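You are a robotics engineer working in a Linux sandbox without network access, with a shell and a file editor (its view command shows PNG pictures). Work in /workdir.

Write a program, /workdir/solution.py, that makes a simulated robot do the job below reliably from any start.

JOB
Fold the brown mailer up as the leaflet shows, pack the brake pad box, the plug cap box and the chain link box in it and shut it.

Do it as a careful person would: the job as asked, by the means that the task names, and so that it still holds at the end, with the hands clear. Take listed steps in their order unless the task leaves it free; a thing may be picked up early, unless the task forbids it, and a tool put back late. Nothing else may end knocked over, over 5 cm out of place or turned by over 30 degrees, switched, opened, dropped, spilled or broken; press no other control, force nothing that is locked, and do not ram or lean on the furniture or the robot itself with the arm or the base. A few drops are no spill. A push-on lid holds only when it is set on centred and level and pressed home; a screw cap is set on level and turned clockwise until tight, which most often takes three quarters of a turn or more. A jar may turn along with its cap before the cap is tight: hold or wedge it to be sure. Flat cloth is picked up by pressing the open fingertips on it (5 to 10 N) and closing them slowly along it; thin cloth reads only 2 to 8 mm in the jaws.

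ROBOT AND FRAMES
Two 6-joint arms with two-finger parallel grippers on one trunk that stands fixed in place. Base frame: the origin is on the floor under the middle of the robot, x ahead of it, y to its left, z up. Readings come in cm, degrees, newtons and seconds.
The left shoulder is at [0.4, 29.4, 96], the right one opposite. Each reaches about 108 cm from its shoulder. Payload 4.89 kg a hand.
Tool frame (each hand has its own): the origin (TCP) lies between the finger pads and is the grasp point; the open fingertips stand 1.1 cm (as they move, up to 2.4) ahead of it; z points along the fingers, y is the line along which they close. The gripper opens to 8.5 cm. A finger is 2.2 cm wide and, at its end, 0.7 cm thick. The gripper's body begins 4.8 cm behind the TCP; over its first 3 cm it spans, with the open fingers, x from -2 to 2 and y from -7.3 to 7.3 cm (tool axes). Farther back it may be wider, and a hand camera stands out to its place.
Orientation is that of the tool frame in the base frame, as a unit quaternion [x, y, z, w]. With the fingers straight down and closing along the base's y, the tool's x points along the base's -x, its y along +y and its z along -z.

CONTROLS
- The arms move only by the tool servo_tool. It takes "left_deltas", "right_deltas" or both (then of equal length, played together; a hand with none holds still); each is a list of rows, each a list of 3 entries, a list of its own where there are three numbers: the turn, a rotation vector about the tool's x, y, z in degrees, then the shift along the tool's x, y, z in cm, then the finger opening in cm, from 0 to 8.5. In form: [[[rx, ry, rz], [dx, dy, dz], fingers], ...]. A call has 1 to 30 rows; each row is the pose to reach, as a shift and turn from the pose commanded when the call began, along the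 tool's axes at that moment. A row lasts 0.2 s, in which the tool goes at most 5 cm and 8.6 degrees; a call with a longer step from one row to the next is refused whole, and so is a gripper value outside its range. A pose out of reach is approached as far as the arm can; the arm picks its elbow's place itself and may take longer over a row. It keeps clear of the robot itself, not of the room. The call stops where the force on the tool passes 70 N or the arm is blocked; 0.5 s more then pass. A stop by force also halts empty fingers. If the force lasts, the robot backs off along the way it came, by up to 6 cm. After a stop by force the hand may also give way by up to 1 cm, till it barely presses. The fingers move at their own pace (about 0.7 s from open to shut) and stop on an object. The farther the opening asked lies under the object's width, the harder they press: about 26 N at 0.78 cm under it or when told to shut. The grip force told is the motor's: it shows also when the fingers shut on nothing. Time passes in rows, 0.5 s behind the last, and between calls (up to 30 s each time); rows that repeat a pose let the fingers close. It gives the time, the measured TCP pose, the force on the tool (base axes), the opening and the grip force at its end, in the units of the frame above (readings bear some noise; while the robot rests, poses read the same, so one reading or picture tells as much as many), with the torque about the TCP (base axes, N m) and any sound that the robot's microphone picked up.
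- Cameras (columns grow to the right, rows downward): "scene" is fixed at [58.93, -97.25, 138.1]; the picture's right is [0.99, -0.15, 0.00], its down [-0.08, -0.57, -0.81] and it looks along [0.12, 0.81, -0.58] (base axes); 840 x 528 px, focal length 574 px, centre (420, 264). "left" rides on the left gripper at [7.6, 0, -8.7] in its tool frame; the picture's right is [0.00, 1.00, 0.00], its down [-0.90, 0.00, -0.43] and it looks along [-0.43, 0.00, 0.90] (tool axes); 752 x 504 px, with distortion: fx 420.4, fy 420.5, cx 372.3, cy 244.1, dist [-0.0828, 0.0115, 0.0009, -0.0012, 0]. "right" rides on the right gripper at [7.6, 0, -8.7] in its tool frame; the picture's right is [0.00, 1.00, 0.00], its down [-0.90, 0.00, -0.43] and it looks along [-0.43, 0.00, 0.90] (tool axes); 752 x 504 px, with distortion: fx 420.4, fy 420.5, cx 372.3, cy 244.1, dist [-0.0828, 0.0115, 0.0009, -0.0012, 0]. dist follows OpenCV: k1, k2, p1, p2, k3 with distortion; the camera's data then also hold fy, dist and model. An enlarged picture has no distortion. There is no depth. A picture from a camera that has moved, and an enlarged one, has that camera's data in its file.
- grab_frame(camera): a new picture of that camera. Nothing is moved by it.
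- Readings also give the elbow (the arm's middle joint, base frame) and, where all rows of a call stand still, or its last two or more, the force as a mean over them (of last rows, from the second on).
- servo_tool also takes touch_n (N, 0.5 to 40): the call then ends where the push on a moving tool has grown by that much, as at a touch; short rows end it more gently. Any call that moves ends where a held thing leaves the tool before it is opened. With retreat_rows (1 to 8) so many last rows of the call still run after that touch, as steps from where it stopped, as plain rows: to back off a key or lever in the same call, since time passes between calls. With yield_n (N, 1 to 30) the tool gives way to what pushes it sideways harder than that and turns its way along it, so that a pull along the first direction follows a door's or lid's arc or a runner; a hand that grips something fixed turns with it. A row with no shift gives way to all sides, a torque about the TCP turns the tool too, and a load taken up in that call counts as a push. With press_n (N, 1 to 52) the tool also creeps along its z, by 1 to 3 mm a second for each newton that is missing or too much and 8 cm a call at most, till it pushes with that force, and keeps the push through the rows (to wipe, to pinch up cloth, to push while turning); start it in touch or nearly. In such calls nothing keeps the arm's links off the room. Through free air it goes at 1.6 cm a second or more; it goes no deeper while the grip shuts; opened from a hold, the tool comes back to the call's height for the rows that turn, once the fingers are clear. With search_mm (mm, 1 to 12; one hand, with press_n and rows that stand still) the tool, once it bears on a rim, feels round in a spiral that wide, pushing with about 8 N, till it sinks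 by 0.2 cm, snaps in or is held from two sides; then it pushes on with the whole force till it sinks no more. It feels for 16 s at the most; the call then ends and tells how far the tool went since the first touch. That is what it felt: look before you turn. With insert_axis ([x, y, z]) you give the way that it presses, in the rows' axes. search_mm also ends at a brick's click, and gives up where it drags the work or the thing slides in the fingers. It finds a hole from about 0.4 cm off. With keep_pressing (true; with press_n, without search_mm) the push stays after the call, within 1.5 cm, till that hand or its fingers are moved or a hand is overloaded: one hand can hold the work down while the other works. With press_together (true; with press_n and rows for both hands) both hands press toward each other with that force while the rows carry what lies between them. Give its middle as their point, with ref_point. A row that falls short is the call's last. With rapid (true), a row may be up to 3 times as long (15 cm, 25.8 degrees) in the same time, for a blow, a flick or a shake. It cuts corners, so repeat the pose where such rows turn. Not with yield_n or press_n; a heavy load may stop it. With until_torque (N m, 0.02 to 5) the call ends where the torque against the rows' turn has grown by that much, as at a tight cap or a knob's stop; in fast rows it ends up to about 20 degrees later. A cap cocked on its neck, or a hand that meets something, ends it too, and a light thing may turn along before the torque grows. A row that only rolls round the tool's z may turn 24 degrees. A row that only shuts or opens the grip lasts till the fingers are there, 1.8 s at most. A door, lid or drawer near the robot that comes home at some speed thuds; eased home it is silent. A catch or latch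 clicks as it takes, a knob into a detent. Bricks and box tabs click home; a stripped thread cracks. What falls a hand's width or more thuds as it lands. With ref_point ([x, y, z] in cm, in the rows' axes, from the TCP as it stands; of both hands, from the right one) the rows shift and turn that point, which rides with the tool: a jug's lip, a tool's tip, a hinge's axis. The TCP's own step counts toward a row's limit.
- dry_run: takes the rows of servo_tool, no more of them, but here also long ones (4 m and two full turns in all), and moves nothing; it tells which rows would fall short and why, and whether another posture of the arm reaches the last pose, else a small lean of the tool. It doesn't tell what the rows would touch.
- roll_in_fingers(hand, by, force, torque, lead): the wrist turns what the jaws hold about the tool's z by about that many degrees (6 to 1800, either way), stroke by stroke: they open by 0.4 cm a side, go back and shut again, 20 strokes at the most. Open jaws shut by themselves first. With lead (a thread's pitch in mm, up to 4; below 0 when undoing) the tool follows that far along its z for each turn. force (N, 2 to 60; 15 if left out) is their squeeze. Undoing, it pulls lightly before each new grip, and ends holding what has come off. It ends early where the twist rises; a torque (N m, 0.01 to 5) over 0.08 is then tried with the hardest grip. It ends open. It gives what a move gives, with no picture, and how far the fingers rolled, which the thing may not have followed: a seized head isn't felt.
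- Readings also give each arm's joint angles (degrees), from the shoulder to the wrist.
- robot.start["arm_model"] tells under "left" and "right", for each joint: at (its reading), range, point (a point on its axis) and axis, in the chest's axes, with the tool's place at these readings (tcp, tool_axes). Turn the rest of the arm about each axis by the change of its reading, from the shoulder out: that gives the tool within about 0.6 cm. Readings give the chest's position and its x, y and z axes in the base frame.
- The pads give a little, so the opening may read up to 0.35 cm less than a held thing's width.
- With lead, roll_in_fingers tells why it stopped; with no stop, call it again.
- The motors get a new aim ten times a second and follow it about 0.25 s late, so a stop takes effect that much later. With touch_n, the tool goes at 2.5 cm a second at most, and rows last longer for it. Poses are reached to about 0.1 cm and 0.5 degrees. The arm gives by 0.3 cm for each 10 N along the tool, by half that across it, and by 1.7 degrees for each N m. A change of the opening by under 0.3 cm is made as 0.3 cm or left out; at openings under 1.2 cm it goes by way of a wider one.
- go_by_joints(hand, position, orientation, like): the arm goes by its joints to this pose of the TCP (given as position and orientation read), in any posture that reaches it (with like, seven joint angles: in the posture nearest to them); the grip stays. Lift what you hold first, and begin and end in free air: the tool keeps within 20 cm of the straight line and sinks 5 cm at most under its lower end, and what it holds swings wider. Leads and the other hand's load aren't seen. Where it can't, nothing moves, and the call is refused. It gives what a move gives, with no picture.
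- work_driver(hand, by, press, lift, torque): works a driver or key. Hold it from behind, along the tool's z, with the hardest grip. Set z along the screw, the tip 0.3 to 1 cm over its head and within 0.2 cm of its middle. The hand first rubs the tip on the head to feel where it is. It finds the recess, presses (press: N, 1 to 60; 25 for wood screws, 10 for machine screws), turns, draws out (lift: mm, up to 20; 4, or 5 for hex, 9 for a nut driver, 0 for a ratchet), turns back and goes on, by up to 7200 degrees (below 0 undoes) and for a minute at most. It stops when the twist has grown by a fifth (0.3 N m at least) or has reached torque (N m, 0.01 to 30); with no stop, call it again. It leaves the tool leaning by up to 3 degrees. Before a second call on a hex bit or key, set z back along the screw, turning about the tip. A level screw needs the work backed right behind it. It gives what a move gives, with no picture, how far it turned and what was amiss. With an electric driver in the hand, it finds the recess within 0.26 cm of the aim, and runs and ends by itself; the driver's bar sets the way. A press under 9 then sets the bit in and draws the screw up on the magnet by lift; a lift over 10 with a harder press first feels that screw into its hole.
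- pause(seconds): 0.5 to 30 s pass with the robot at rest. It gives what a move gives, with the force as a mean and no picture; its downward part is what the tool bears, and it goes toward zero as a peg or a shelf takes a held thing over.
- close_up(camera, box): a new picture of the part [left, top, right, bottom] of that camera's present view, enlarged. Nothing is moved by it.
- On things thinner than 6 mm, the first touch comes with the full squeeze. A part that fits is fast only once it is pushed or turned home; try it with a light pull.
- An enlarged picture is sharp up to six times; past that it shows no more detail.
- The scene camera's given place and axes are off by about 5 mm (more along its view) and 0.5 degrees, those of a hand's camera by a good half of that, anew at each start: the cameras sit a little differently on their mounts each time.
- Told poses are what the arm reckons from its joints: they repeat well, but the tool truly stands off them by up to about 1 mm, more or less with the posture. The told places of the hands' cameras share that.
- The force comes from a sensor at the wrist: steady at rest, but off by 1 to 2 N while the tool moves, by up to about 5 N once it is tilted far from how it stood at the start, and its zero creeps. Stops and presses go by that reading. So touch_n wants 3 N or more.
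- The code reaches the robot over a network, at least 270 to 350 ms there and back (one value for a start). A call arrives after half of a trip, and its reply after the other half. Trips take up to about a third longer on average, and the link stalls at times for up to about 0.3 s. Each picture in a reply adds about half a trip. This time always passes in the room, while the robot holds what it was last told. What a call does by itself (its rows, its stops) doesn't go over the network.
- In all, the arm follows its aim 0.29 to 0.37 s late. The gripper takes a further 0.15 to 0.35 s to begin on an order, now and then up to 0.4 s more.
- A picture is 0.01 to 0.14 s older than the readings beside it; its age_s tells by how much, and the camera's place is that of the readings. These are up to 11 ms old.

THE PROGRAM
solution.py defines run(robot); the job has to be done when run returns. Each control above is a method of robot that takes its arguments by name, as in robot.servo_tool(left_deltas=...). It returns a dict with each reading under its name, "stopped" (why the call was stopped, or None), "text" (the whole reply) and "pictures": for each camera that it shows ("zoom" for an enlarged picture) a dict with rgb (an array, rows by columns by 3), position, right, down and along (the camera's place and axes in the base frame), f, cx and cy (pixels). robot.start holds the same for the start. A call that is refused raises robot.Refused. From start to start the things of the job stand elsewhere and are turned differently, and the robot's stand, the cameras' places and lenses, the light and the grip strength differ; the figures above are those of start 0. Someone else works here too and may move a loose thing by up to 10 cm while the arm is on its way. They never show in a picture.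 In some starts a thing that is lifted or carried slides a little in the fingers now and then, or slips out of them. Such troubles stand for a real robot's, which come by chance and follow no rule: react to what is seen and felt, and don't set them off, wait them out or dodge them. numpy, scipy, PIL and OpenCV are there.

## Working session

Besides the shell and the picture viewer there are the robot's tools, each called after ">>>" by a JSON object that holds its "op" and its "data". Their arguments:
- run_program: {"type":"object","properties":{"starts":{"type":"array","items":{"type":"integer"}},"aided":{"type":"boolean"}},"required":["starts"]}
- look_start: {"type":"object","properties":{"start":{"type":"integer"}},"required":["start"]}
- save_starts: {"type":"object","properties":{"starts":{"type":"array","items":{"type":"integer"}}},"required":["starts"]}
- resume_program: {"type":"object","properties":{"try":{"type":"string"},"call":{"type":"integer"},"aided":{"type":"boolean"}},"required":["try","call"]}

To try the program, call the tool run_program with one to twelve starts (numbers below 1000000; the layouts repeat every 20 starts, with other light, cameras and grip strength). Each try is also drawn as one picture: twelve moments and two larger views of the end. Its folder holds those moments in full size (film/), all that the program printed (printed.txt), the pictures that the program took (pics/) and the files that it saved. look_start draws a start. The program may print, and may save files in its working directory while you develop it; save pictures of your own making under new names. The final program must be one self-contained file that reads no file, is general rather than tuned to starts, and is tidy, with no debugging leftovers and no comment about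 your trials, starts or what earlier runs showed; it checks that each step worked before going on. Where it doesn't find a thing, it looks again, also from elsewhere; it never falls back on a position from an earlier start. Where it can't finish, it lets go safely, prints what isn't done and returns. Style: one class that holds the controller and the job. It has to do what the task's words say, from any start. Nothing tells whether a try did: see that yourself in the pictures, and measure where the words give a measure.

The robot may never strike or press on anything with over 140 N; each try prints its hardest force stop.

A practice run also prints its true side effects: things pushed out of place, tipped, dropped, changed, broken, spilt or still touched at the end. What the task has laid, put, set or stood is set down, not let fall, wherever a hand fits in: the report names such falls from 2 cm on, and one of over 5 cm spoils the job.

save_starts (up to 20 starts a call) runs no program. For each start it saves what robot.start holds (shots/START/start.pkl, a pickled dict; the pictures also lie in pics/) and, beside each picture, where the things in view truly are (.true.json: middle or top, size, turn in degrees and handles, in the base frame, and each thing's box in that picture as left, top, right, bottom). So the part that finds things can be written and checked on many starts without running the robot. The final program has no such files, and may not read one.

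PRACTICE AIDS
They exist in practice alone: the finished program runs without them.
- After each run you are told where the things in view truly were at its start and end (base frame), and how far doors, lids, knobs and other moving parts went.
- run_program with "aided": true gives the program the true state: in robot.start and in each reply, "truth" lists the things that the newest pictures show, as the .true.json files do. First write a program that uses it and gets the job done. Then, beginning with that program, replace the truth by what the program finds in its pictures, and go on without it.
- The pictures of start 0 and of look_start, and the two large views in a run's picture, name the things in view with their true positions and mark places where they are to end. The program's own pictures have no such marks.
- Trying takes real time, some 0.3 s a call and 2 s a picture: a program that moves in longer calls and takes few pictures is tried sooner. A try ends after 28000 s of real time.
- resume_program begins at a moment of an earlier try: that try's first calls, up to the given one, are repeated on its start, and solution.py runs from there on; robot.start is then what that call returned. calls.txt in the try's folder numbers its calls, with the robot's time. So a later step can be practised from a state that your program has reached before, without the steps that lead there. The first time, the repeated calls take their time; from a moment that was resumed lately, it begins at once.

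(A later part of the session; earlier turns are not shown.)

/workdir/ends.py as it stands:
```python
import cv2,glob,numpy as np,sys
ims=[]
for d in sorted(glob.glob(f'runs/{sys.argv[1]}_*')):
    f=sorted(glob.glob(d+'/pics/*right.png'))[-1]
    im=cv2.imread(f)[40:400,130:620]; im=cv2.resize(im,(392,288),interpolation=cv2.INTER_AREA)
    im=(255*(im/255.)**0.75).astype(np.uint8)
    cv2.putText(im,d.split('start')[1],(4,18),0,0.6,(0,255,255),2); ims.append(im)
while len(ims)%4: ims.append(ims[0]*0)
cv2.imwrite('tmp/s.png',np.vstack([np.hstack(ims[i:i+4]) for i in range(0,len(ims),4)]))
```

View /workdir/tmp/s.png

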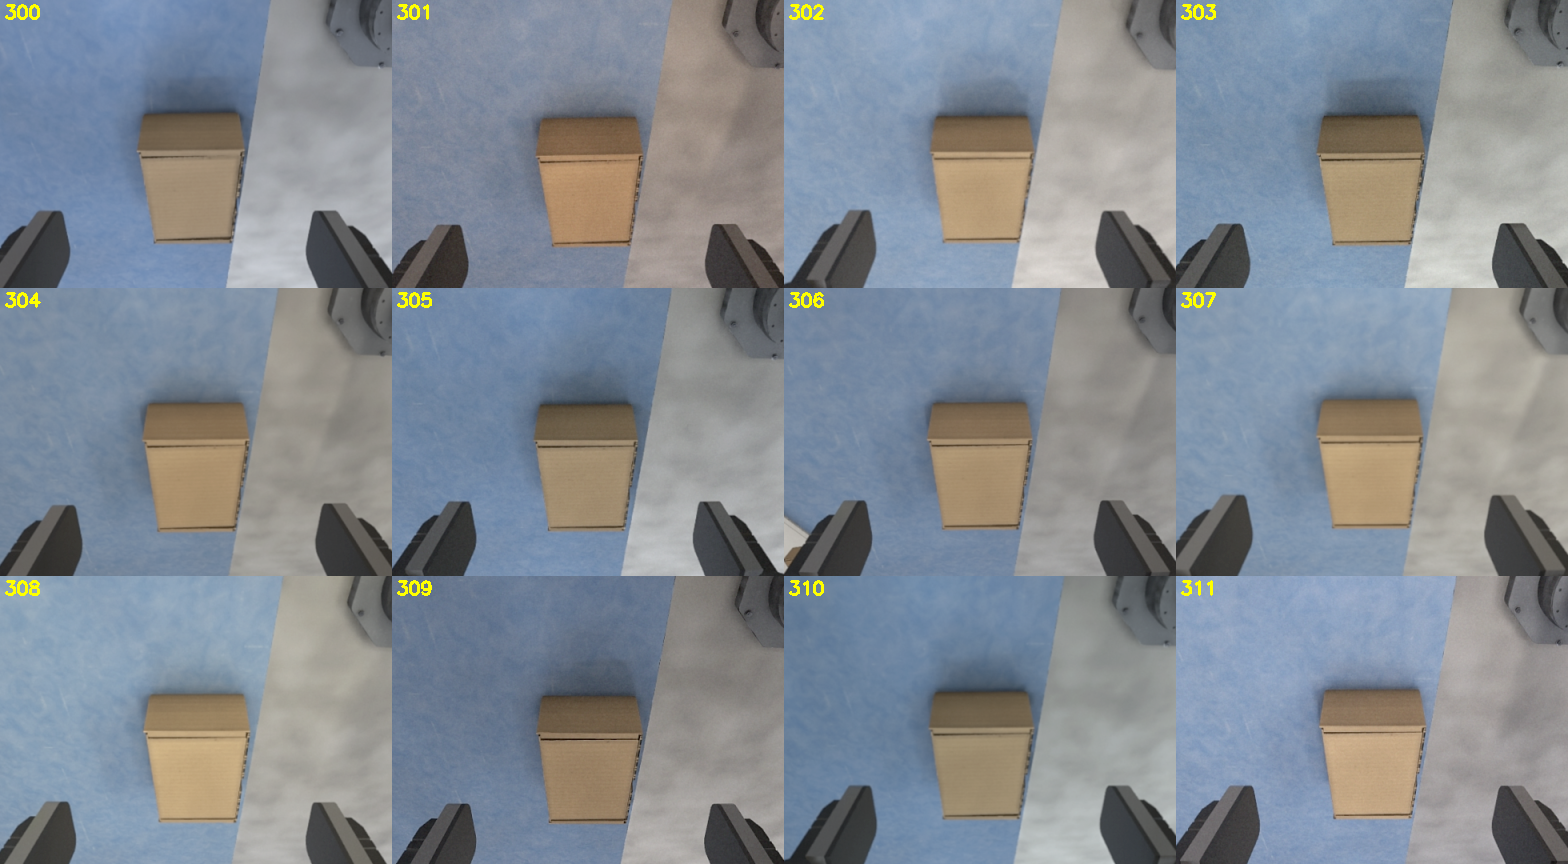

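>>> {"op": "run_program", "data": {"starts": [312,313,314,315,316,317,318,319,1332,4724,9051,77706]}}

```text
start 312: the program ran to its end; ended at 715 s after 257 calls; force stops 0; side effects: none; picture: runs/063_start312/film.png
truly, at the start (base frame, cm): brown mailer middle [75.5, 3.9, 74.1], turned -70.0 degrees; brake pad box middle [71.3, 46.9, 74.8], turned 102.0 degrees; brown mailer inside top [75.9, 4.0, 74.3], turned -70.0 degrees; plug cap box middle [77.9, -25.6, 74.8], turned 86.0 degrees; chain link box middle [70.6, -17.8, 74.8], turned -137.0 degrees; brown mailer left inner wall middle [68.9, 22.5, 74.1], turned to 0.0 degrees (shut 90.0, open 0.0); brown mailer right front ear middle [71.1, -9.9, 74.1], turned to -0.0 degrees (shut 90.0, open 0.0); brown mailer left wall top middle [70.1, 19.1, 74.1], turned to 0.0 degrees (shut 90.0, open 0.0); brown mailer left front ear middle [63.4, 11.8, 74.1], turned to -0.0 degrees (shut 90.0, open 0.0); brown mailer left outer wall middle [71.3, 15.8, 74.1], turned to -0.0 degrees (shut 90.0, open 0.0); brown mailer right inner wall middle [82.1, -14.7, 74.1], turned to 0.0 degrees (shut 90.0, open 0.0); brown mailer right wall top middle [81.0, -11.4, 74.1], turned to 0.0 degrees (shut 90.0, open 0.0); brown mailer right outer wall middle [79.8, -8.0, 74.1], turned to -0.0 degrees (shut 90.0, open 0.0); brown mailer left back ear middle [79.9, 17.7, 74.1], turned to 0.0 degrees (shut 90.0, open 0.0); brown mailer front wall middle [67.2, 0.9, 74.1], turned to 0.0 degrees (shut 90.0, open 0.0)
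truly, at the end (base frame, cm): brown mailer middle [70.8, -0.1, 74.1], turned -90.0 degrees; brake pad box middle [71.2, 2.1, 75.1], turned 179.0 degrees; brown mailer inside top [71.2, -0.1, 74.3], turned -90.0 degrees; plug cap box middle [70.9, -3.1, 75.1], turned 0.0 degrees; chain link box middle [70.8, 2.0, 76.8], turned 179.0 degrees; brown mailer right wall top middle [70.8, -9.1, 80.6], turned to 91.9 degrees (shut 90.0, open 0.0); brown mailer left wall top middle [70.8, 9.0, 80.7], turned to 89.9 degrees (shut 90.0, open 0.0)
truly, parts that move: brown mailer left inner wall turns from 90 (shut) to 0 (open) degrees: 0 at the start, 0 to 108.3 on the way, 89.5 at the end; brown mailer right front ear turns from 90 (shut) to 0 (open) degrees: -0 at the start, -61.3 to 165.7 on the way, 89.5 at the end; brown mailer left wall top turns from 90 (shut) to 0 (open) degrees: 0 at the start, -0.5 to 91.1 on the way, 89.9 at the end; brown mailer left front ear turns from 90 (shut) to 0 (open) degrees: -0 at the start, -61.3 to 167 on the way, 89.5 at the end; brown mailer left outer wall turns from 90 (shut) to 0 (open) degrees: -0 at the start, -0 to 90.4 on the way, 89.6 at the end; brown mailer right inner wall turns from 90 (shut) to 0 (open) degrees: 0 at the start, 0 to 110.6 on the way, 87.5 at the end; brown mailer right wall top turns from 90 (shut) to 0 (open) degrees: 0 at the start, 0 to 99.3 on the way, 91.9 at the end; brown mailer right outer wall turns from 90 (shut) to 0 (open) degrees: -0 at the start, -0 to 90.3 on the way, 89.6 at the end
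The mailer is folded, packed and shut.

start 313: the program ran to its end; ended at 697 s after 243 calls; force stops 0; side effects: none; picture: runs/063_start313/film.png
truly, at the start (base frame, cm): brown mailer middle [75.4, -5.5, 74.1], turned -106.0 degrees; brake pad box middle [70.0, 30.5, 74.8], turned -88.0 degrees; brown mailer inside top [75.7, -5.6, 74.3], turned -106.0 degrees; plug cap box middle [97.9, -25.9, 74.8], turned 173.0 degrees; chain link box middle [74.1, -37.6, 74.8], turned -121.0 degrees; brown mailer left front ear middle [70.1, 8.0, 74.1], turned to -0.0 degrees (shut 90.0, open 0.0); brown mailer right inner wall middle [69.9, -24.4, 74.1], turned to 0.0 degrees (shut 90.0, open 0.0); brown mailer left inner wall middle [80.8, 13.5, 74.1], turned to 0.0 degrees (shut 90.0, open 0.0); brown mailer left wall top middle [79.9, 10.1, 74.1], turned to 0.0 degrees (shut 90.0, open 0.0); brown mailer right wall top middle [70.9, -21.0, 74.1], turned to 0.0 degrees (shut 90.0, open 0.0); brown mailer left outer wall middle [78.9, 6.7, 74.1], turned to -0.0 degrees (shut 90.0, open 0.0); brown mailer right front ear middle [63.7, -14.1, 74.1], turned to -0.0 degrees (shut 90.0, open 0.0); brown mailer right outer wall middle [71.9, -17.6, 74.1], turned to -0.0 degrees (shut 90.0, open 0.0); brown mailer front wall middle [66.8, -3.0, 74.1], turned to 0.0 degrees (shut 90.0, open 0.0); brown mailer right back ear middle [80.6, -18.9, 74.1], turned to 0.0 degrees (shut 90.0, open 0.0); brown mailer left back ear middle [87.0, 3.2, 74.1], turned to 0.0 degrees (shut 90.0, open 0.0)
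truly, at the end (base frame, cm): brown mailer middle [65.9, -0.1, 74.1], turned -90.0 degrees; brake pad box middle [66.3, 2.3, 75.1], turned 1.0 degrees; brown mailer inside top [66.3, -0.1, 74.3], turned -90.0 degrees; plug cap box middle [66.1, -3.4, 75.1], turned -180.0 degrees; chain link box middle [66.0, 1.8, 76.8], turned -179.0 degrees; brown mailer right wall top middle [65.9, -9.1, 80.6], turned to 92.1 degrees (shut 90.0, open 0.0); brown mailer left wall top middle [65.8, 8.9, 80.6], turned to 91.9 degrees (shut 90.0, open 0.0); brown mailer right outer wall middle [65.9, -9.4, 77.4], turned to 89.6 degrees (shut 90.0, open 0.0); brown mailer left outer wall middle [65.8, 9.3, 77.4], turned to 89.6 degrees (shut 90.0, open 0.0); brown mailer right inner wall middle [65.9, -8.7, 77.4], turned to 87.2 degrees (shut 90.0, open 0.0)
truly, parts that move: brown mailer left front ear turns from 90 (shut) to 0 (open) degrees: -0 at the start, -57.2 to 168.5 on the way, 89.5 at the end; brown mailer right inner wall turns from 90 (shut) to 0 (open) degrees: 0 at the start, 0 to 108.8 on the way, 87.2 at the end; brown mailer left inner wall turns from 90 (shut) to 0 (open) degrees: 0 at the start, 0 to 110.6 on the way, 87.5 at the end; brown mailer left wall top turns from 90 (shut) to 0 (open) degrees: 0 at the start, -0.5 to 93.1 on the way, 91.9 at the end; brown mailer right wall top turns from 90 (shut) to 0 (open) degrees: 0 at the start, 0 to 99.1 on the way, 92.1 at the end; brown mailer left outer wall turns from 90 (shut) to 0 (open) degrees: -0 at the start, -0 to 90.4 on the way, 89.6 at the end; brown mailer right front ear turns from 90 (shut) to 0 (open) degrees: -0 at the start, -57.2 to 169.2 on the way, 89.5 at the end; brown mailer right outer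 wall turns from 90 (shut) to 0 (open) degrees: -0 at the start, -0 to 90.3 on the way, 89.6 at the end
The mailer is folded, packed and shut.

start 314: the program ran to its end; ended at 637 s after 209 calls; force stops 0; side effects: none; picture: runs/063_start314/film.png
truly, at the start (base frame, cm): brown mailer middle [74.4, -1.9, 74.1], turned -53.0 degrees; brake pad box middle [69.3, 32.4, 74.8], turned 121.0 degrees; brown mailer inside top [74.7, -1.6, 74.3], turned -53.0 degrees; plug cap box middle [93.4, -28.3, 74.8], turned -41.0 degrees; chain link box middle [73.7, -36.7, 74.8], turned 24.0 degrees; brown mailer left inner wall middle [62.5, 13.9, 74.1], turned to 0.0 degrees (shut 90.0, open 0.0); brown mailer left wall top middle [64.7, 11.1, 74.1], turned to 0.0 degrees (shut 90.0, open 0.0); brown mailer right front ear middle [74.3, -16.3, 74.1], turned to -0.0 degrees (shut 90.0, open 0.0); brown mailer left outer wall middle [66.8, 8.2, 74.1], turned to -0.0 degrees (shut 90.0, open 0.0); brown mailer left front ear middle [60.5, 2.1, 74.1], turned to -0.0 degrees (shut 90.0, open 0.0); brown mailer front wall middle [67.3, -7.2, 74.1], turned to 0.0 degrees (shut 90.0, open 0.0); brown mailer left back ear middle [74.5, 12.6, 74.1], turned to 0.0 degrees (shut 90.0, open 0.0); brown mailer right wall top middle [84.1, -14.8, 74.1], turned to 0.0 degrees (shut 90.0, open 0.0); brown mailer right inner wall middle [86.3, -17.6, 74.1], turned to 0.0 degrees (shut 90.0, open 0.0); brown mailer right outer wall middle [82.0, -11.9, 74.1], turned to -0.0 degrees (shut 90.0, open 0.0); brown mailer left lid wing middle [82.1, 17.2, 74.1], turned to 0.0 degrees (shut 90.0, open 0.0)
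truly, at the end (base frame, cm): brown mailer middle [65.7, -0.2, 74.1], turned -90.0 degrees; brake pad box middle [66.0, 2.5, 75.1], turned -179.0 degrees; brown mailer inside top [66.1, -0.2, 74.3], turned -90.0 degrees; plug cap box middle [66.1, -3.3, 75.1], turned 0.0 degrees; chain link box middle [66.0, 1.9, 76.8], turned 1.0 degrees; brown mailer right wall top middle [65.8, -9.2, 80.7], turned to 89.9 degrees (shut 90.0, open 0.0); brown mailer left wall top middle [65.7, 8.8, 80.6], turned to 93.0 degrees (shut 90.0, open 0.0); brown mailer right outer wall middle [65.8, -9.5, 77.4], turned to 89.6 degrees (shut 90.0, open 0.0); brown mailer left outer wall middle [65.7, 9.2, 77.4], turned to 89.6 degrees (shut 90.0, open 0.0); brown mailer right inner wall middle [65.8, -8.8, 77.5], turned to 89.5 degrees (shut 90.0, open 0.0); brown mailer right lid wing middle [65.8, -8.1, 78.1], turned to 96.2 degrees (shut 90.0, open 0.0)
truly, parts that move: brown mailer left inner wall turns from 90 (shut) to 0 (open) degrees: 0 at the start, 0 to 109.9 on the way, 86.3 at the end; brown mailer left wall top turns from 90 (shut) to 0 (open) degrees: 0 at the start, -0.6 to 94.5 on the way, 93 at the end; brown mailer right front ear turns from 90 (shut) to 0 (open) degrees: -0 at the start, -64 to 168.2 on the way, 89.5 at the end; brown mailer left outer wall turns from 90 (shut) to 0 (open) degrees: -0 at the start, -0 to 90.3 on the way, 89.6 at the end; brown mailer left front ear turns from 90 (shut) to 0 (open) degrees: -0 at the start, -64 to 166.2 on the way, 89.5 at the end; brown mailer front wall turns from 90 (shut) to 0 (open) degrees: 0 at the start, 0 to 157.1 on the way, 89.2 at the end; brown mailer left back ear turns from 90 (shut) to 0 (open) degrees: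 0 at the start, -33.8 to 172 on the way, 89.5 at the end; brown mailer right wall top turns from 90 (shut) to 0 (open) degrees: 0 at the start, 0 to 99.1 on the way, 89.9 at the end
The mailer is folded, packed and shut.

start 315: the program ran to its end; ended at 684 s after 234 calls; force stops 0; side effects: none; picture: runs/063_start315/film.png
truly, at the start (base frame, cm): brown mailer middle [77.0, -9.4, 74.1], turned -69.0 degrees; brake pad box middle [77.4, 28.2, 74.8], turned -102.0 degrees; brown mailer inside top [77.4, -9.2, 74.3], turned -69.0 degrees; plug cap box middle [63.3, -29.0, 74.8], turned 37.0 degrees; chain link box middle [78.4, -40.0, 74.8], turned -162.0 degrees; brown mailer right front ear middle [72.8, -23.2, 74.1], turned to -0.0 degrees (shut 90.0, open 0.0); brown mailer right inner wall middle [83.9, -27.8, 74.1], turned to 0.0 degrees (shut 90.0, open 0.0); brown mailer right wall top middle [82.7, -24.5, 74.1], turned to 0.0 degrees (shut 90.0, open 0.0); brown mailer right outer wall middle [81.4, -21.1, 74.1], turned to -0.0 degrees (shut 90.0, open 0.0); brown mailer front wall middle [68.7, -12.5, 74.1], turned to 0.0 degrees (shut 90.0, open 0.0); brown mailer left inner wall middle [70.1, 9.1, 74.1], turned to 0.0 degrees (shut 90.0, open 0.0); brown mailer left wall top middle [71.3, 5.8, 74.1], turned to 0.0 degrees (shut 90.0, open 0.0); brown mailer left front ear middle [64.8, -1.7, 74.1], turned to -0.0 degrees (shut 90.0, open 0.0); brown mailer left outer wall middle [72.6, 2.4, 74.1], turned to -0.0 degrees (shut 90.0, open 0.0); brown mailer right back ear middle [89.3, -17.0, 74.1], turned to 0.0 degrees (shut 90.0, open 0.0); brown mailer left back ear middle [81.2, 4.5, 74.1], turned to 0.0 degrees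 (shut 90.0, open 0.0)
truly, at the end (base frame, cm): brown mailer middle [65.6, -0.1, 74.1], turned -90.0 degrees; brake pad box middle [66.1, 2.4, 75.1], turned 179.0 degrees; brown mailer inside top [66.0, -0.1, 74.3], turned -90.0 degrees; plug cap box middle [65.8, -3.3, 75.1], turned 0.0 degrees; chain link box middle [65.9, 1.8, 76.8], turned -180.0 degrees; brown mailer left wall top middle [65.6, 8.9, 80.6], turned to 93.0 degrees (shut 90.0, open 0.0); brown mailer right wall top middle [65.7, -9.1, 80.6], turned to 91.4 degrees (shut 90.0, open 0.0); brown mailer left outer wall middle [65.6, 9.3, 77.4], turned to 89.6 degrees (shut 90.0, open 0.0); brown mailer right outer wall middle [65.7, -9.4, 77.4], turned to 89.6 degrees (shut 90.0, open 0.0); brown mailer left lid wing middle [65.6, 7.9, 78.2], turned to 94.5 degrees (shut 90.0, open 0.0); brown mailer left inner wall middle [65.6, 8.5, 77.4], turned to 86.3 degrees (shut 90.0, open 0.0); brown mailer right inner wall middle [65.7, -8.7, 77.4], turned to 88.0 degrees (shut 90.0, open 0.0); brown mailer right lid wing middle [65.7, -8.0, 78.2], turned to 96.6 degrees (shut 90.0, open 0.0)
truly, parts that move: brown mailer right front ear turns from 90 (shut) to 0 (open) degrees: -0 at the start, -62.3 to 165.9 on the way, 89.5 at the end; brown mailer right inner wall turns from 90 (shut) to 0 (open) degrees: 0 at the start, 0 to 110.4 on the way, 88 at the end; brown mailer right wall top turns from 90 (shut) to 0 (open) degrees: 0 at the start, 0 to 99.3 on the way, 91.4 at the end; brown mailer right outer wall turns from 90 (shut) to 0 (open) degrees: -0 at the start, -0 to 90.3 on the way, 89.6 at the end; brown mailer front wall turns from 90 (shut) to 0 (open) degrees: 0 at the start, 0 to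 156.7 on the way, 89.2 at the end; brown mailer left inner wall turns from 90 (shut) to 0 (open) degrees: 0 at the start, 0 to 111.1 on the way, 86.3 at the end; brown mailer left wall top turns from 90 (shut) to 0 (open) degrees: 0 at the start, -0.7 to 94.1 on the way, 93 at the end; brown mailer left front ear turns from 90 (shut) to 0 (open) degrees: -0 at the start, -62.3 to 166.9 on the way, 89.5 at the end
The mailer is folded, packed and shut.

start 316: the program ran to its end; ended at 699 s after 240 calls; force stops 0; side effects: none; picture: runs/063_start316/film.png
truly, at the start (base frame, cm): brown mailer middle [78.3, -2.2, 74.1], turned -51.0 degrees; brake pad box middle [76.3, 34.8, 74.8], turned 18.0 degrees; brown mailer inside top [78.6, -1.9, 74.3], turned -51.0 degrees; plug cap box middle [70.2, -29.6, 74.8], turned -105.0 degrees; chain link box middle [83.7, -26.8, 74.8], turned -109.0 degrees; brown mailer right front ear middle [78.6, -16.6, 74.1], turned to -0.0 degrees (shut 90.0, open 0.0); brown mailer left inner wall middle [66.0, 13.2, 74.1], turned to -0.0 degrees (shut 90.0, open 0.0); brown mailer left wall top middle [68.2, 10.5, 74.1], turned to -0.0 degrees (shut 90.0, open 0.0); brown mailer left back ear middle [77.9, 12.3, 74.1], turned to 0.0 degrees (shut 90.0, open 0.0); brown mailer left lid wing middle [85.4, 17.1, 74.1], turned to 0.0 degrees (shut 90.0, open 0.0); brown mailer front wall middle [71.3, -7.7, 74.1], turned to 0.0 degrees (shut 90.0, open 0.0); brown mailer left outer wall middle [70.4, 7.7, 74.1], turned to -0.0 degrees (shut 90.0, open 0.0); brown mailer right wall top middle [88.4, -14.8, 74.1], turned to 0.0 degrees (shut 90.0, open 0.0); brown mailer right outer wall middle [86.1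, -12.0, 74.1], turned to -0.0 degrees (shut 90.0, open 0.0); brown mailer right inner wall middle [90.6, -17.6, 74.1], turned to 0.0 degrees (shut 90.0, open 0.0); brown mailer left front ear middle [64.2, 1.3, 74.1], turned to -0.0 degrees (shut 90.0, open 0.0)
truly, at the end (base frame, cm): brown mailer middle [70.8, -0.2, 74.1], turned -90.0 degrees; brake pad box middle [71.0, 2.3, 75.1], turned 1.0 degrees; brown mailer inside top [71.2, -0.2, 74.3], turned -90.0 degrees; plug cap box middle [71.1, -3.4, 75.1], turned -180.0 degrees; chain link box middle [71.1, 1.8, 76.8], turned -180.0 degrees; brown mailer right wall top middle [70.9, -9.2, 80.6], turned to 92.5 degrees (shut 90.0, open 0.0); brown mailer left wall top middle [70.8, 8.8, 80.7], turned to 88.8 degrees (shut 90.0, open 0.0)
truly, parts that move: brown mailer right front ear turns from 90 (shut) to 0 (open) degrees: -0 at the start, -65.9 to 168.5 on the way, 89.5 at the end; brown mailer left inner wall turns from 90 (shut) to 0 (open) degrees: -0 at the start, -0 to 109.9 on the way, 90.6 at the end; brown mailer left wall top turns from 90 (shut) to 0 (open) degrees: -0 at the start, -0.5 to 89.6 on the way, 88.8 at the end; brown mailer left back ear turns from 90 (shut) to 0 (open) degrees: 0 at the start, -30.3 to 172 on the way, 89.5 at the end; brown mailer left lid wing turns from 90 (shut) to 0 (open) degrees: 0 at the start, 0 to 172 on the way, 92.3 at the end; brown mailer front wall turns from 90 (shut) to 0 (open) degrees: 0 at the start, -0.1 to 157.8 on the way, 89.2 at the end; brown mailer left outer wall turns from 90 (shut) to 0 (open) degrees: -0 at the start, -0 to 90.4 on the way, 89.6 at the end; brown mailer right wall top turns from 90 (shut) to 0 (open) degrees: 0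 at the start, 0 to 99.2 on the way, 92.5 at the end
The mailer is folded, packed and shut.

start 317: the program ran to its end; ended at 654 s after 228 calls; force stops 0; side effects: none; picture: runs/063_start317/film.png
truly, at the start (base frame, cm): brown mailer middle [74.2, 6.2, 74.1], turned -106.0 degrees; brake pad box middle [72.2, 40.3, 74.8], turned 125.0 degrees; brown mailer inside top [74.6, 6.0, 74.3], turned -106.0 degrees; plug cap box middle [87.8, -26.8, 74.8], turned -161.0 degrees; chain link box middle [78.8, -17.7, 74.8], turned -21.0 degrees; brown mailer left inner wall middle [79.8, 25.1, 74.1], turned to 0.0 degrees (shut 90.0, open 0.0); brown mailer left wall top middle [78.8, 21.7, 74.1], turned to 0.0 degrees (shut 90.0, open 0.0); brown mailer left front ear middle [69.0, 19.7, 74.1], turned to -0.0 degrees (shut 90.0, open 0.0); brown mailer left outer wall middle [77.8, 18.2, 74.1], turned to -0.0 degrees (shut 90.0, open 0.0); brown mailer right inner wall middle [68.6, -12.8, 74.1], turned to 0.0 degrees (shut 90.0, open 0.0); brown mailer right wall top middle [69.6, -9.4, 74.1], turned to 0.0 degrees (shut 90.0, open 0.0); brown mailer left back ear middle [85.9, 14.7, 74.1], turned to 0.0 degrees (shut 90.0, open 0.0); brown mailer right outer wall middle [70.7, -5.9, 74.1], turned to -0.0 degrees (shut 90.0, open 0.0); brown mailer right front ear middle [62.6, -2.4, 74.1], turned to -0.0 degrees (shut 90.0, open 0.0); brown mailer front wall middle [65.7, 8.7, 74.1], turned to 0.0 degrees (shut 90.0, open 0.0); brown mailer right back ear middle [79.4, -7.3, 74.1], turned to 0.0 degrees (shut 90.0, open 0.0)
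truly, at the end (base frame, cm): brown mailer middle [65.8, -0.1, 74.1], turned -90.0 degrees; brake pad box middle [65.9, 2.4, 75.1], turned 180.0 degrees; brown mailer inside top [66.2, 0.0, 74.3], turned -90.0 degrees; plug cap box middle [66.3, -3.2, 75.1], turned -180.0 degrees; chain link box middle [66.3, 1.9, 76.8], turned 0.0 degrees; brown mailer right wall top middle [65.9, -9.1, 80.6], turned to 92.4 degrees (shut 90.0, open 0.0); brown mailer left wall top middle [65.7, 9.0, 80.6], turned to 92.6 degrees (shut 90.0, open 0.0); brown mailer right outer wall middle [65.9, -9.4, 77.4], turned to 89.6 degrees (shut 90.0, open 0.0); brown mailer left outer wall middle [65.7, 9.3, 77.4], turned to 89.6 degrees (shut 90.0, open 0.0)
truly, parts that move: brown mailer left inner wall turns from 90 (shut) to 0 (open) degrees: 0 at the start, 0 to 110.1 on the way, 86.8 at the end; brown mailer left wall top turns from 90 (shut) to 0 (open) degrees: 0 at the start, -0.6 to 93.8 on the way, 92.6 at the end; brown mailer left front ear turns from 90 (shut) to 0 (open) degrees: -0 at the start, -67.9 to 165.7 on the way, 89.5 at the end; brown mailer left outer wall turns from 90 (shut) to 0 (open) degrees: -0 at the start, -0 to 90.4 on the way, 89.6 at the end; brown mailer right inner wall turns from 90 (shut) to 0 (open) degrees: 0 at the start, 0 to 109 on the way, 86.9 at the end; brown mailer right wall top turns from 90 (shut) to 0 (open) degrees: 0 at the start, 0 to 99.2 on the way, 92.4 at the end; brown mailer left back ear turns from 90 (shut) to 0 (open) degrees: 0 at the start, -31 to 172 on the way, 89.5 at the end; brown mailer right outer wall turns from 90 (shut) to 0 (open) degrees: -0 at the start, -0 to 90.3 on the way, 89.6 at the end
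The mailer is folded, packed and shut.

start 318: the program ran to its end; ended at 740 s after 247 calls; force stops 0; side effects: none; picture: runs/063_start318/film.png
truly, at the start (base frame, cm): brown mailer middle [87.6, 7.6, 74.1], turned 75.0 degrees; brake pad box middle [78.0, 35.9, 74.8], turned -62.0 degrees; brown mailer inside top [87.2, 7.7, 74.3], turned 75.0 degrees; plug cap box middle [70.9, -28.6, 74.8], turned -46.0 degrees; chain link box middle [69.2, -19.4, 74.8], turned 155.0 degrees; brown mailer right lid wing middle [73.2, 22.3, 74.1], turned to 0.0 degrees (shut 90.0, open 0.0); brown mailer tuck flap middle [62.4, 14.1, 74.1], turned to -0.0 degrees (shut 90.0, open 0.0); brown mailer lid middle [70.5, 12.0, 74.1], turned to -0.0 degrees (shut 90.0, open 0.0); brown mailer right back ear middle [82.0, 20.9, 74.1], turned to 0.0 degrees (shut 90.0, open 0.0); brown mailer left lid wing middle [67.9, 1.7, 74.1], turned to 0.0 degrees (shut 90.0, open 0.0); brown mailer back wall middle [79.0, 9.8, 74.1], turned to -0.0 degrees (shut 90.0, open 0.0); brown mailer right wall top middle [91.7, 23.2, 74.1], turned to 0.0 degrees (shut 90.0, open 0.0); brown mailer right inner wall middle [92.6, 26.6, 74.1], turned to 0.0 degrees (shut 90.0, open 0.0); brown mailer right outer wall middle [90.8, 19.8, 74.1], turned to -0.0 degrees (shut 90.0, open 0.0); brown mailer left back ear middle [76.2, -1.4, 74.1], turned to 0.0 degrees (shut 90.0, open 0.0)
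truly, at the end (base frame, cm): brown mailer middle [70.8, 0.1, 74.1], turned -90.0 degrees; brake pad box middle [71.0, 2.6, 75.1], turned -2.0 degrees; brown mailer inside top [71.2, 0.1, 74.3], turned -90.0 degrees; plug cap box middle [70.8, -3.2, 75.1], turned -1.0 degrees; chain link box middle [70.9, 2.0, 76.8], turned 180.0 degrees; brown mailer left wall top middle [70.8, 9.1, 80.7], turned to 88.9 degrees (shut 90.0, open 0.0); brown mailer right wall top middle [70.8, -9.0, 80.6], turned to 92.4 degrees (shut 90.0, open 0.0)
truly, parts that move: brown mailer right lid wing turns from 90 (shut) to 0 (open) degrees: 0 at the start, 0 to 172 on the way, 98.3 at the end; brown mailer tuck flap turns from 90 (shut) to 0 (open) degrees: -0 at the start, -0 to 113.7 on the way, 90.5 at the end; brown mailer lid turns from 90 (shut) to 0 (open) degrees: -0 at the start, -1.3 to 89.2 on the way, 89.2 at the end; brown mailer right back ear turns from 90 (shut) to 0 (open) degrees: 0 at the start, -34.3 to 165.3 on the way, 89.5 at the end; brown mailer left lid wing turns from 90 (shut) to 0 (open) degrees: 0 at the start, 0 to 172 on the way, 97 at the end; brown mailer back wall turns from 90 (shut) to 0 (open) degrees: -0 at the start, -0.8 to 151.5 on the way, 91.2 at the end; brown mailer right wall top turns from 90 (shut) to 0 (open) degrees: 0 at the start, 0 to 99.4 on the way, 92.4 at the end; brown mailer right inner wall turns from 90 (shut) to 0 (open) degrees: 0 at the start, 0 to 108.3 on the way, 87 at the end
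The mailer is folded, packed and shut.

start 319: the program ran to its end; ended at 686 s after 220 calls; force stops 0; side effects: none; picture: runs/063_start319/film.png
truly, at the start (base frame, cm): brown mailer middle [80.7, -18.6, 74.1], turned -3.0 degrees; brake pad box middle [69.8, 32.7, 74.8], turned 65.0 degrees; brown mailer inside top [80.7, -18.2, 74.3], turned -3.0 degrees; plug cap box middle [82.6, -38.0, 74.8], turned -59.0 degrees; chain link box middle [69.3, -38.8, 74.8], turned 93.0 degrees; brown mailer left lid wing middle [71.0, -0.4, 74.1], turned to 0.0 degrees (shut 90.0, open 0.0); brown mailer tuck flap middle [82.1, 7.4, 74.1], turned to -0.0 degrees (shut 90.0, open 0.0); brown mailer lid middle [81.6, -0.9, 74.1], turned to -0.0 degrees (shut 90.0, open 0.0); brown mailer left back ear middle [69.7, -9.2, 74.1], turned to 0.0 degrees (shut 90.0, open 0.0); brown mailer left front ear middle [68.8, -26.7, 74.1], turned to -0.0 degrees (shut 90.0, open 0.0); brown mailer back wall middle [81.2, -9.7, 74.1], turned to -0.0 degrees (shut 90.0, open 0.0); brown mailer left inner wall middle [61.0, -17.5, 74.1], turned to 0.0 degrees (shut 90.0, open 0.0); brown mailer left wall top middle [64.5, -17.7, 74.1], turned to -0.0 degrees (shut 90.0, open 0.0); brown mailer right lid wing middle [92.2, -1.5, 74.1], turned to 0.0 degrees (shut 90.0, open 0.0); brown mailer left outer wall middle [68.1, -17.9, 74.1], turned to -0.0 degrees (shut 90.0, open 0.0)
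truly, at the end (base frame, cm): brown mailer middle [65.9, -0.1, 74.1], turned -90.0 degrees; brake pad box middle [66.2, 2.4, 75.1], turned 1.0 degrees; brown mailer inside top [66.3, -0.1, 74.3], turned -90.0 degrees; plug cap box middle [66.2, -3.3, 75.1], turned 0.0 degrees; chain link box middle [66.2, 1.9, 76.8], turned 180.0 degrees; brown mailer right wall top middle [66.0, -9.1, 80.6], turned to 91.9 degrees (shut 90.0, open 0.0); brown mailer left wall top middle [65.9, 8.9, 80.6], turned to 91.7 degrees (shut 90.0, open 0.0); brown mailer right outer wall middle [66.0, -9.5, 77.4], turned to 89.6 degrees (shut 90.0, open 0.0); brown mailer left outer wall middle [65.9, 9.2, 77.4], turned to 89.6 degrees (shut 90.0, open 0.0); brown mailer right inner wall middle [66.0, -8.8, 77.4], turned to 87.4 degrees (shut 90.0, open 0.0)
truly, parts that move: brown mailer left lid wing turns from 90 (shut) to 0 (open) degrees: 0 at the start, 0 to 172 on the way, 94.8 at the end; brown mailer tuck flap turns from 90 (shut) to 0 (open) degrees: -0 at the start, -0 to 113.5 on the way, 89.9 at the end; brown mailer lid turns from 90 (shut) to 0 (open) degrees: -0 at the start, -1.2 to 89.8 on the way, 89.8 at the end; brown mailer left back ear turns from 90 (shut) to 0 (open) degrees: 0 at the start, -35.2 to 172 on the way, 89.5 at the end; brown mailer left front ear turns from 90 (shut) to 0 (open) degrees: -0 at the start, -61.2 to 167.8 on the way, 89.5 at the end; brown mailer back wall turns from 90 (shut) to 0 (open) degrees: -0 at the start, -0.5 to 151.8 on the way, 91.2 at the end; brown mailer left inner wall turns from 90 (shut) to 0 (open) degrees: 0 at the start, 0 to 110.1 on the way, 87.7 at the end; brown mailer left wall top turns from 90 (shut) to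 0 (open) degrees: -0 at the start, -0.5 to 94.2 on the way, 91.7 at the end
The mailer is folded, packed and shut.

start 1332: the program ran to its end; ended at 717 s after 249 calls; force stops 0; side effects: none; picture: runs/063_start1332/film.png
truly, at the start (base frame, cm): brown mailer middle [75.5, 3.9, 74.1], turned -70.0 degrees; brake pad box middle [71.3, 46.9, 74.8], turned 102.0 degrees; brown mailer inside top [75.9, 4.0, 74.3], turned -70.0 degrees; plug cap box middle [77.9, -25.6, 74.8], turned 86.0 degrees; chain link box middle [70.6, -17.8, 74.8], turned -137.0 degrees; brown mailer right front ear middle [71.1, -9.9, 74.1], turned to -0.0 degrees (shut 90.0, open 0.0); brown mailer left inner wall middle [68.9, 22.5, 74.1], turned to 0.0 degrees (shut 90.0, open 0.0); brown mailer right wall top middle [81.0, -11.4, 74.1], turned to 0.0 degrees (shut 90.0, open 0.0); brown mailer right inner wall middle [82.1, -14.7, 74.1], turned to 0.0 degrees (shut 90.0, open 0.0); brown mailer right outer wall middle [79.8, -8.0, 74.1], turned to -0.0 degrees (shut 90.0, open 0.0); brown mailer left wall top middle [70.1, 19.1, 74.1], turned to 0.0 degrees (shut 90.0, open 0.0); brown mailer front wall middle [67.2, 0.9, 74.1], turned to 0.0 degrees (shut 90.0, open 0.0); brown mailer left outer wall middle [71.3, 15.8, 74.1], turned to -0.0 degrees (shut 90.0, open 0.0); brown mailer left back ear middle [79.9, 17.7, 74.1], turned to 0.0 degrees (shut 90.0, open 0.0); brown mailer left lid wing middle [88.6, 19.8, 74.1], turned to 0.0 degrees (shut 90.0, open 0.0); brown mailer right back ear middle [87.6, -4.0, 74.1], turned to 0.0 degrees (shut 90.0, open 0.0)
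truly, at the end (base frame, cm): brown mailer middle [71.1, -0.2, 74.1], turned -90.0 degrees; brake pad box middle [70.6, 2.6, 75.1], turned -179.0 degrees; brown mailer inside top [71.5, -0.2, 74.3], turned -90.0 degrees; plug cap box middle [70.8, -3.2, 75.1], turned 0.0 degrees; chain link box middle [71.1, 1.9, 76.8], turned 179.0 degrees; brown mailer right wall top middle [71.1, -9.2, 80.6], turned to 92.0 degrees (shut 90.0, open 0.0); brown mailer left wall top middle [71.1, 8.8, 80.7], turned to 90.2 degrees (shut 90.0, open 0.0)
truly, parts that move: brown mailer right front ear turns from 90 (shut) to 0 (open) degrees: -0 at the start, -61.6 to 169.1 on the way, 89.5 at the end; brown mailer left inner wall turns from 90 (shut) to 0 (open) degrees: 0 at the start, 0 to 109.7 on the way, 89.2 at the end; brown mailer right wall top turns from 90 (shut) to 0 (open) degrees: 0 at the start, 0 to 99.1 on the way, 92 at the end; brown mailer right inner wall turns from 90 (shut) to 0 (open) degrees: 0 at the start, 0 to 107.9 on the way, 87.3 at the end; brown mailer right outer wall turns from 90 (shut) to 0 (open) degrees: -0 at the start, -0 to 90.2 on the way, 89.6 at the end; brown mailer left wall top turns from 90 (shut) to 0 (open) degrees: 0 at the start, -0.5 to 91.3 on the way, 90.2 at the end; brown mailer front wall turns from 90 (shut) to 0 (open) degrees: 0 at the start, -0.3 to 156.5 on the way, 89.2 at the end; brown mailer left outer wall turns from 90 (shut) to 0 (open) degrees: -0 at the start, -0 to 90.4 on the way, 89.6 at the end
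The mailer is folded, packed and shut.

start 4724: the program ran to its end; ended at 717 s after 241 calls; force stops 0; side effects: none; picture: runs/063_start4724/film.png
truly, at the start (base frame, cm): brown mailer middle [80.2, -3.6, 74.1], turned 9.0 degrees; brake pad box middle [78.7, 40.6, 74.8], turned -93.0 degrees; brown mailer inside top [80.2, -3.2, 74.3], turned 9.0 degrees; plug cap box middle [77.3, -34.6, 74.8], turned -133.0 degrees; chain link box middle [65.3, -19.5, 74.8], turned 131.0 degrees; brown mailer left lid wing middle [67.0, 12.2, 74.1], turned to 0.0 degrees (shut 90.0, open 0.0); brown mailer tuck flap middle [76.1, 22.1, 74.1], turned to -0.0 degrees (shut 90.0, open 0.0); brown mailer lid middle [77.4, 13.9, 74.1], turned to -0.0 degrees (shut 90.0, open 0.0); brown mailer left back ear middle [67.5, 3.3, 74.1], turned to 0.0 degrees (shut 90.0, open 0.0); brown mailer back wall middle [78.8, 5.3, 74.1], turned to -0.0 degrees (shut 90.0, open 0.0); brown mailer right lid wing middle [87.9, 15.6, 74.1], turned to 0.0 degrees (shut 90.0, open 0.0); brown mailer left outer wall middle [67.8, -5.5, 74.1], turned to -0.0 degrees (shut 90.0, open 0.0); brown mailer left wall top middle [64.3, -6.1, 74.1], turned to -0.0 degrees (shut 90.0, open 0.0); brown mailer right back ear middle [90.2, 6.9, 74.1], turned to 0.0 degrees (shut 90.0, open 0.0); brown mailer left inner wall middle [60.8, -6.7, 74.1], turned to 0.0 degrees (shut 90.0, open 0.0); brown mailer left front ear middle [70.3, -14.0, 74.1], turned to -0.0 degrees (shut 90.0, open 0.0)
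truly, at the end (base frame, cm): brown mailer middle [66.0, 0.0, 74.1], turned -90.0 degrees; brake pad box middle [66.2, 2.3, 75.1], turned 179.0 degrees; brown mailer inside top [66.4, 0.0, 74.3], turned -90.0 degrees; plug cap box middle [66.3, -3.3, 75.1], turned 180.0 degrees; chain link box middle [66.2, 1.8, 76.8], turned -180.0 degrees; brown mailer right wall top middle [66.1, -9.0, 80.6], turned to 92.5 degrees (shut 90.0, open 0.0); brown mailer left wall top middle [65.9, 9.0, 80.7], turned to 88.3 degrees (shut 90.0, open 0.0); brown mailer right outer wall middle [66.1, -9.4, 77.4], turned to 89.6 degrees (shut 90.0, open 0.0); brown mailer left outer wall middle [65.9, 9.3, 77.4], turned to 89.6 degrees (shut 90.0, open 0.0)
truly, parts that move: brown mailer left lid wing turns from 90 (shut) to 0 (open) degrees: 0 at the start, 0 to 172 on the way, 94.7 at the end; brown mailer tuck flap turns from 90 (shut) to 0 (open) degrees: -0 at the start, -0 to 114.1 on the way, 89.7 at the end; brown mailer lid turns from 90 (shut) to 0 (open) degrees: -0 at the start, -1.4 to 89.9 on the way, 89.9 at the end; brown mailer left back ear turns from 90 (shut) to 0 (open) degrees: 0 at the start, -34.2 to 172 on the way, 89.5 at the end; brown mailer back wall turns from 90 (shut) to 0 (open) degrees: -0 at the start, -0.5 to 151.4 on the way, 91.2 at the end; brown mailer right lid wing turns from 90 (shut) to 0 (open) degrees: 0 at the start, 0 to 172 on the way, 98.5 at the end; brown mailer left outer wall turns from 90 (shut) to 0 (open) degrees: -0 at the start, -0 to 90.4 on the way, 89.6 at the end; brown mailer left wall top turns from 90 (shut) to 0 (open) degrees: -0 at the start, -0.5 to 90.7 on the way, 88.3 at the end
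The mailer is folded, packed and shut.

start 9051: the program ran to its end; ended at 754 s after 250 calls; force stops 0; side effects: none; picture: runs/063_start9051/film.png
truly, at the start (base frame, cm): brown mailer middle [80.5, 16.2, 74.1], turned -172.0 degrees; brake pad box middle [80.5, 36.4, 74.8], turned 16.0 degrees; brown mailer inside top [80.6, 15.8, 74.3], turned -172.0 degrees; plug cap box middle [64.8, -14.5, 74.8], turned -91.0 degrees; chain link box middle [90.0, -25.4, 74.8], turned -92.0 degrees; brown mailer right front ear middle [68.0, 23.3, 74.1], turned to -0.0 degrees (shut 90.0, open 0.0); brown mailer right wall top middle [64.5, 14.0, 74.1], turned to 0.0 degrees (shut 90.0, open 0.0); brown mailer right inner wall middle [61.0, 13.6, 74.1], turned to 0.0 degrees (shut 90.0, open 0.0); brown mailer right outer wall middle [68.0, 14.5, 74.1], turned to -0.0 degrees (shut 90.0, open 0.0); brown mailer front wall middle [79.3, 25.0, 74.1], turned to 0.0 degrees (shut 90.0, open 0.0); brown mailer right back ear middle [70.3, 6.0, 74.1], turned to 0.0 degrees (shut 90.0, open 0.0); brown mailer right lid wing middle [72.3, -2.7, 74.1], turned to 0.0 degrees (shut 90.0, open 0.0); brown mailer tuck flap middle [83.9, -9.6, 74.1], turned to -0.0 degrees (shut 90.0, open 0.0); brown mailer back wall middle [81.7, 7.3, 74.1], turned to -0.0 degrees (shut 90.0, open 0.0); brown mailer left front ear middle [90.8, 26.4, 74.1], turned to -0.0 degrees (shut 90.0, open 0.0); brown mailer lid middle [82.8, -1.3, 74.1], turned to -0.0 degrees (shut 90.0, open 0.0)
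truly, at the end (base frame, cm): brown mailer middle [65.7, 0.0, 74.1], turned -90.0 degrees; brake pad box middle [65.7, 2.4, 75.1], turned 0.0 degrees; brown mailer inside top [66.1, 0.0, 74.3], turned -90.0 degrees; plug cap box middle [65.9, -3.3, 75.1], turned -180.0 degrees; chain link box middle [66.0, 1.8, 76.8], turned 180.0 degrees; brown mailer left wall top middle [65.6, 9.0, 80.6], turned to 92.8 degrees (shut 90.0, open 0.0); brown mailer right wall top middle [65.8, -9.1, 80.6], turned to 92.3 degrees (shut 90.0, open 0.0); brown mailer left outer wall middle [65.6, 9.3, 77.4], turned to 89.6 degrees (shut 90.0, open 0.0); brown mailer right outer wall middle [65.8, -9.4, 77.4], turned to 89.6 degrees (shut 90.0, open 0.0); brown mailer left lid wing middle [65.7, 8.0, 78.2], turned to 94.5 degrees (shut 90.0, open 0.0); brown mailer right inner wall middle [65.8, -8.7, 77.4], turned to 87.1 degrees (shut 90.0, open 0.0)
truly, parts that move: brown mailer right front ear turns from 90 (shut) to 0 (open) degrees: -0 at the start, -63.8 to 168.5 on the way, 89.5 at the end; brown mailer right wall top turns from 90 (shut) to 0 (open) degrees: 0 at the start, 0 to 99.3 on the way, 92.3 at the end; brown mailer right inner wall turns from 90 (shut) to 0 (open) degrees: 0 at the start, 0 to 110.1 on the way, 87.1 at the end; brown mailer right outer wall turns from 90 (shut) to 0 (open) degrees: -0 at the start, -0 to 90.3 on the way, 89.6 at the end; brown mailer front wall turns from 90 (shut) to 0 (open) degrees: 0 at the start, 0 to 157.1 on the way, 89.2 at the end; brown mailer right back ear turns from 90 (shut) to 0 (open) degrees: 0 at the start, -32.6 to 171.4 on the way, 89.5 at the end; brown mailer right lid wing turns from 90 (shut) to 0 (open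) degrees: 0 at the start, 0 to 172 on the way, 96.6 at the end; brown mailer tuck flap turns from 90 (shut) to 0 (open) degrees: -0 at the start, -0 to 113.4 on the way, 90.1 at the end
The mailer is folded, packed and shut.

start 77706: the program ran to its end; ended at 711 s after 233 calls; force stops 0; side effects: none; picture: runs/063_start77706/film.png
truly, at the start (base frame, cm): brown mailer middle [78.3, -1.8, 74.1], turned -51.0 degrees; brake pad box middle [76.2, 30.8, 74.8], turned -10.0 degrees; brown mailer inside top [78.6, -1.5, 74.3], turned -51.0 degrees; plug cap box middle [72.0, -24.6, 74.8], turned 1.0 degrees; chain link box middle [87.7, -30.7, 74.8], turned -102.0 degrees; brown mailer left inner wall middle [66.0, 13.6, 74.1], turned to -0.0 degrees (shut 90.0, open 0.0); brown mailer left wall top middle [68.2, 10.9, 74.1], turned to -0.0 degrees (shut 90.0, open 0.0); brown mailer left outer wall middle [70.4, 8.1, 74.1], turned to -0.0 degrees (shut 90.0, open 0.0); brown mailer left front ear middle [64.3, 1.7, 74.1], turned to -0.0 degrees (shut 90.0, open 0.0); brown mailer left back ear middle [78.0, 12.7, 74.1], turned to 0.0 degrees (shut 90.0, open 0.0); brown mailer right front ear middle [78.6, -16.2, 74.1], turned to -0.0 degrees (shut 90.0, open 0.0); brown mailer left lid wing middle [85.5, 17.5, 74.1], turned to 0.0 degrees (shut 90.0, open 0.0); brown mailer front wall middle [71.3, -7.3, 74.1], turned to 0.0 degrees (shut 90.0, open 0.0); brown mailer back wall middle [85.3, 3.8, 74.1], turned to -0.0 degrees (shut 90.0, open 0.0); brown mailer lid middle [92.1, 9.2, 74.1], turned to -0.0 degrees (shut 90.0, open 0.0); brown mailer right wall top middle [88.4, -14.4, 74.1], turned to 0.0 degrees (shut 90.0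, open 0.0)
truly, at the end (base frame, cm): brown mailer middle [71.3, -0.1, 74.1], turned -90.0 degrees; brake pad box middle [71.4, 2.0, 75.1], turned -1.0 degrees; brown mailer inside top [71.7, -0.1, 74.3], turned -90.0 degrees; plug cap box middle [71.0, -3.6, 75.1], turned 0.0 degrees; chain link box middle [71.1, 1.5, 76.8], turned -179.0 degrees; brown mailer right wall top middle [71.4, -9.1, 80.6], turned to 92.4 degrees (shut 90.0, open 0.0); brown mailer left wall top middle [71.3, 8.9, 80.7], turned to 82.6 degrees (shut 90.0, open 0.0)
truly, parts that move: brown mailer left inner wall turns from 90 (shut) to 0 (open) degrees: -0 at the start, -0 to 110.2 on the way, 96.7 at the end; brown mailer left wall top turns from 90 (shut) to 0 (open) degrees: -0 at the start, -0.5 to 95.3 on the way, 82.6 at the end; brown mailer left outer wall turns from 90 (shut) to 0 (open) degrees: -0 at the start, -0 to 90.4 on the way, 89.6 at the end; brown mailer left front ear turns from 90 (shut) to 0 (open) degrees: -0 at the start, -60.3 to 167.9 on the way, 89.5 at the end; brown mailer left back ear turns from 90 (shut) to 0 (open) degrees: 0 at the start, -35.1 to 172 on the way, 89.5 at the end; brown mailer right front ear turns from 90 (shut) to 0 (open) degrees: -0 at the start, -60.3 to 169.9 on the way, 89.5 at the end; brown mailer left lid wing turns from 90 (shut) to 0 (open) degrees: 0 at the start, 0 to 172 on the way, 93.6 at the end; brown mailer front wall turns from 90 (shut) to 0 (open) degrees: 0 at the start, 0 to 156.1 on the way, 89.2 at the end
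The mailer is folded, packed and shut.
```

```bash
cd /workdir && python3 ends.py 063; cat runs/063*/printed.txt | sort | uniq -c; cmp core.py solution.py && echo same; for d in runs/06[23]*; do echo -n "$(basename $d | cut -c10-):$(grep -c grab_frame $d/calls.txt) "; done
```

```text
     12 The mailer is folded, packed and shut.
same
300:30 301:30 302:33 303:35 304:30 305:35 306:33 307:31 308:32 309:31 310:32 311:31 1332:34 312:36 313:33 314:27 315:31 316:33 317:32 318:35 319:27 4724:34 77706:31 9051:35 
```

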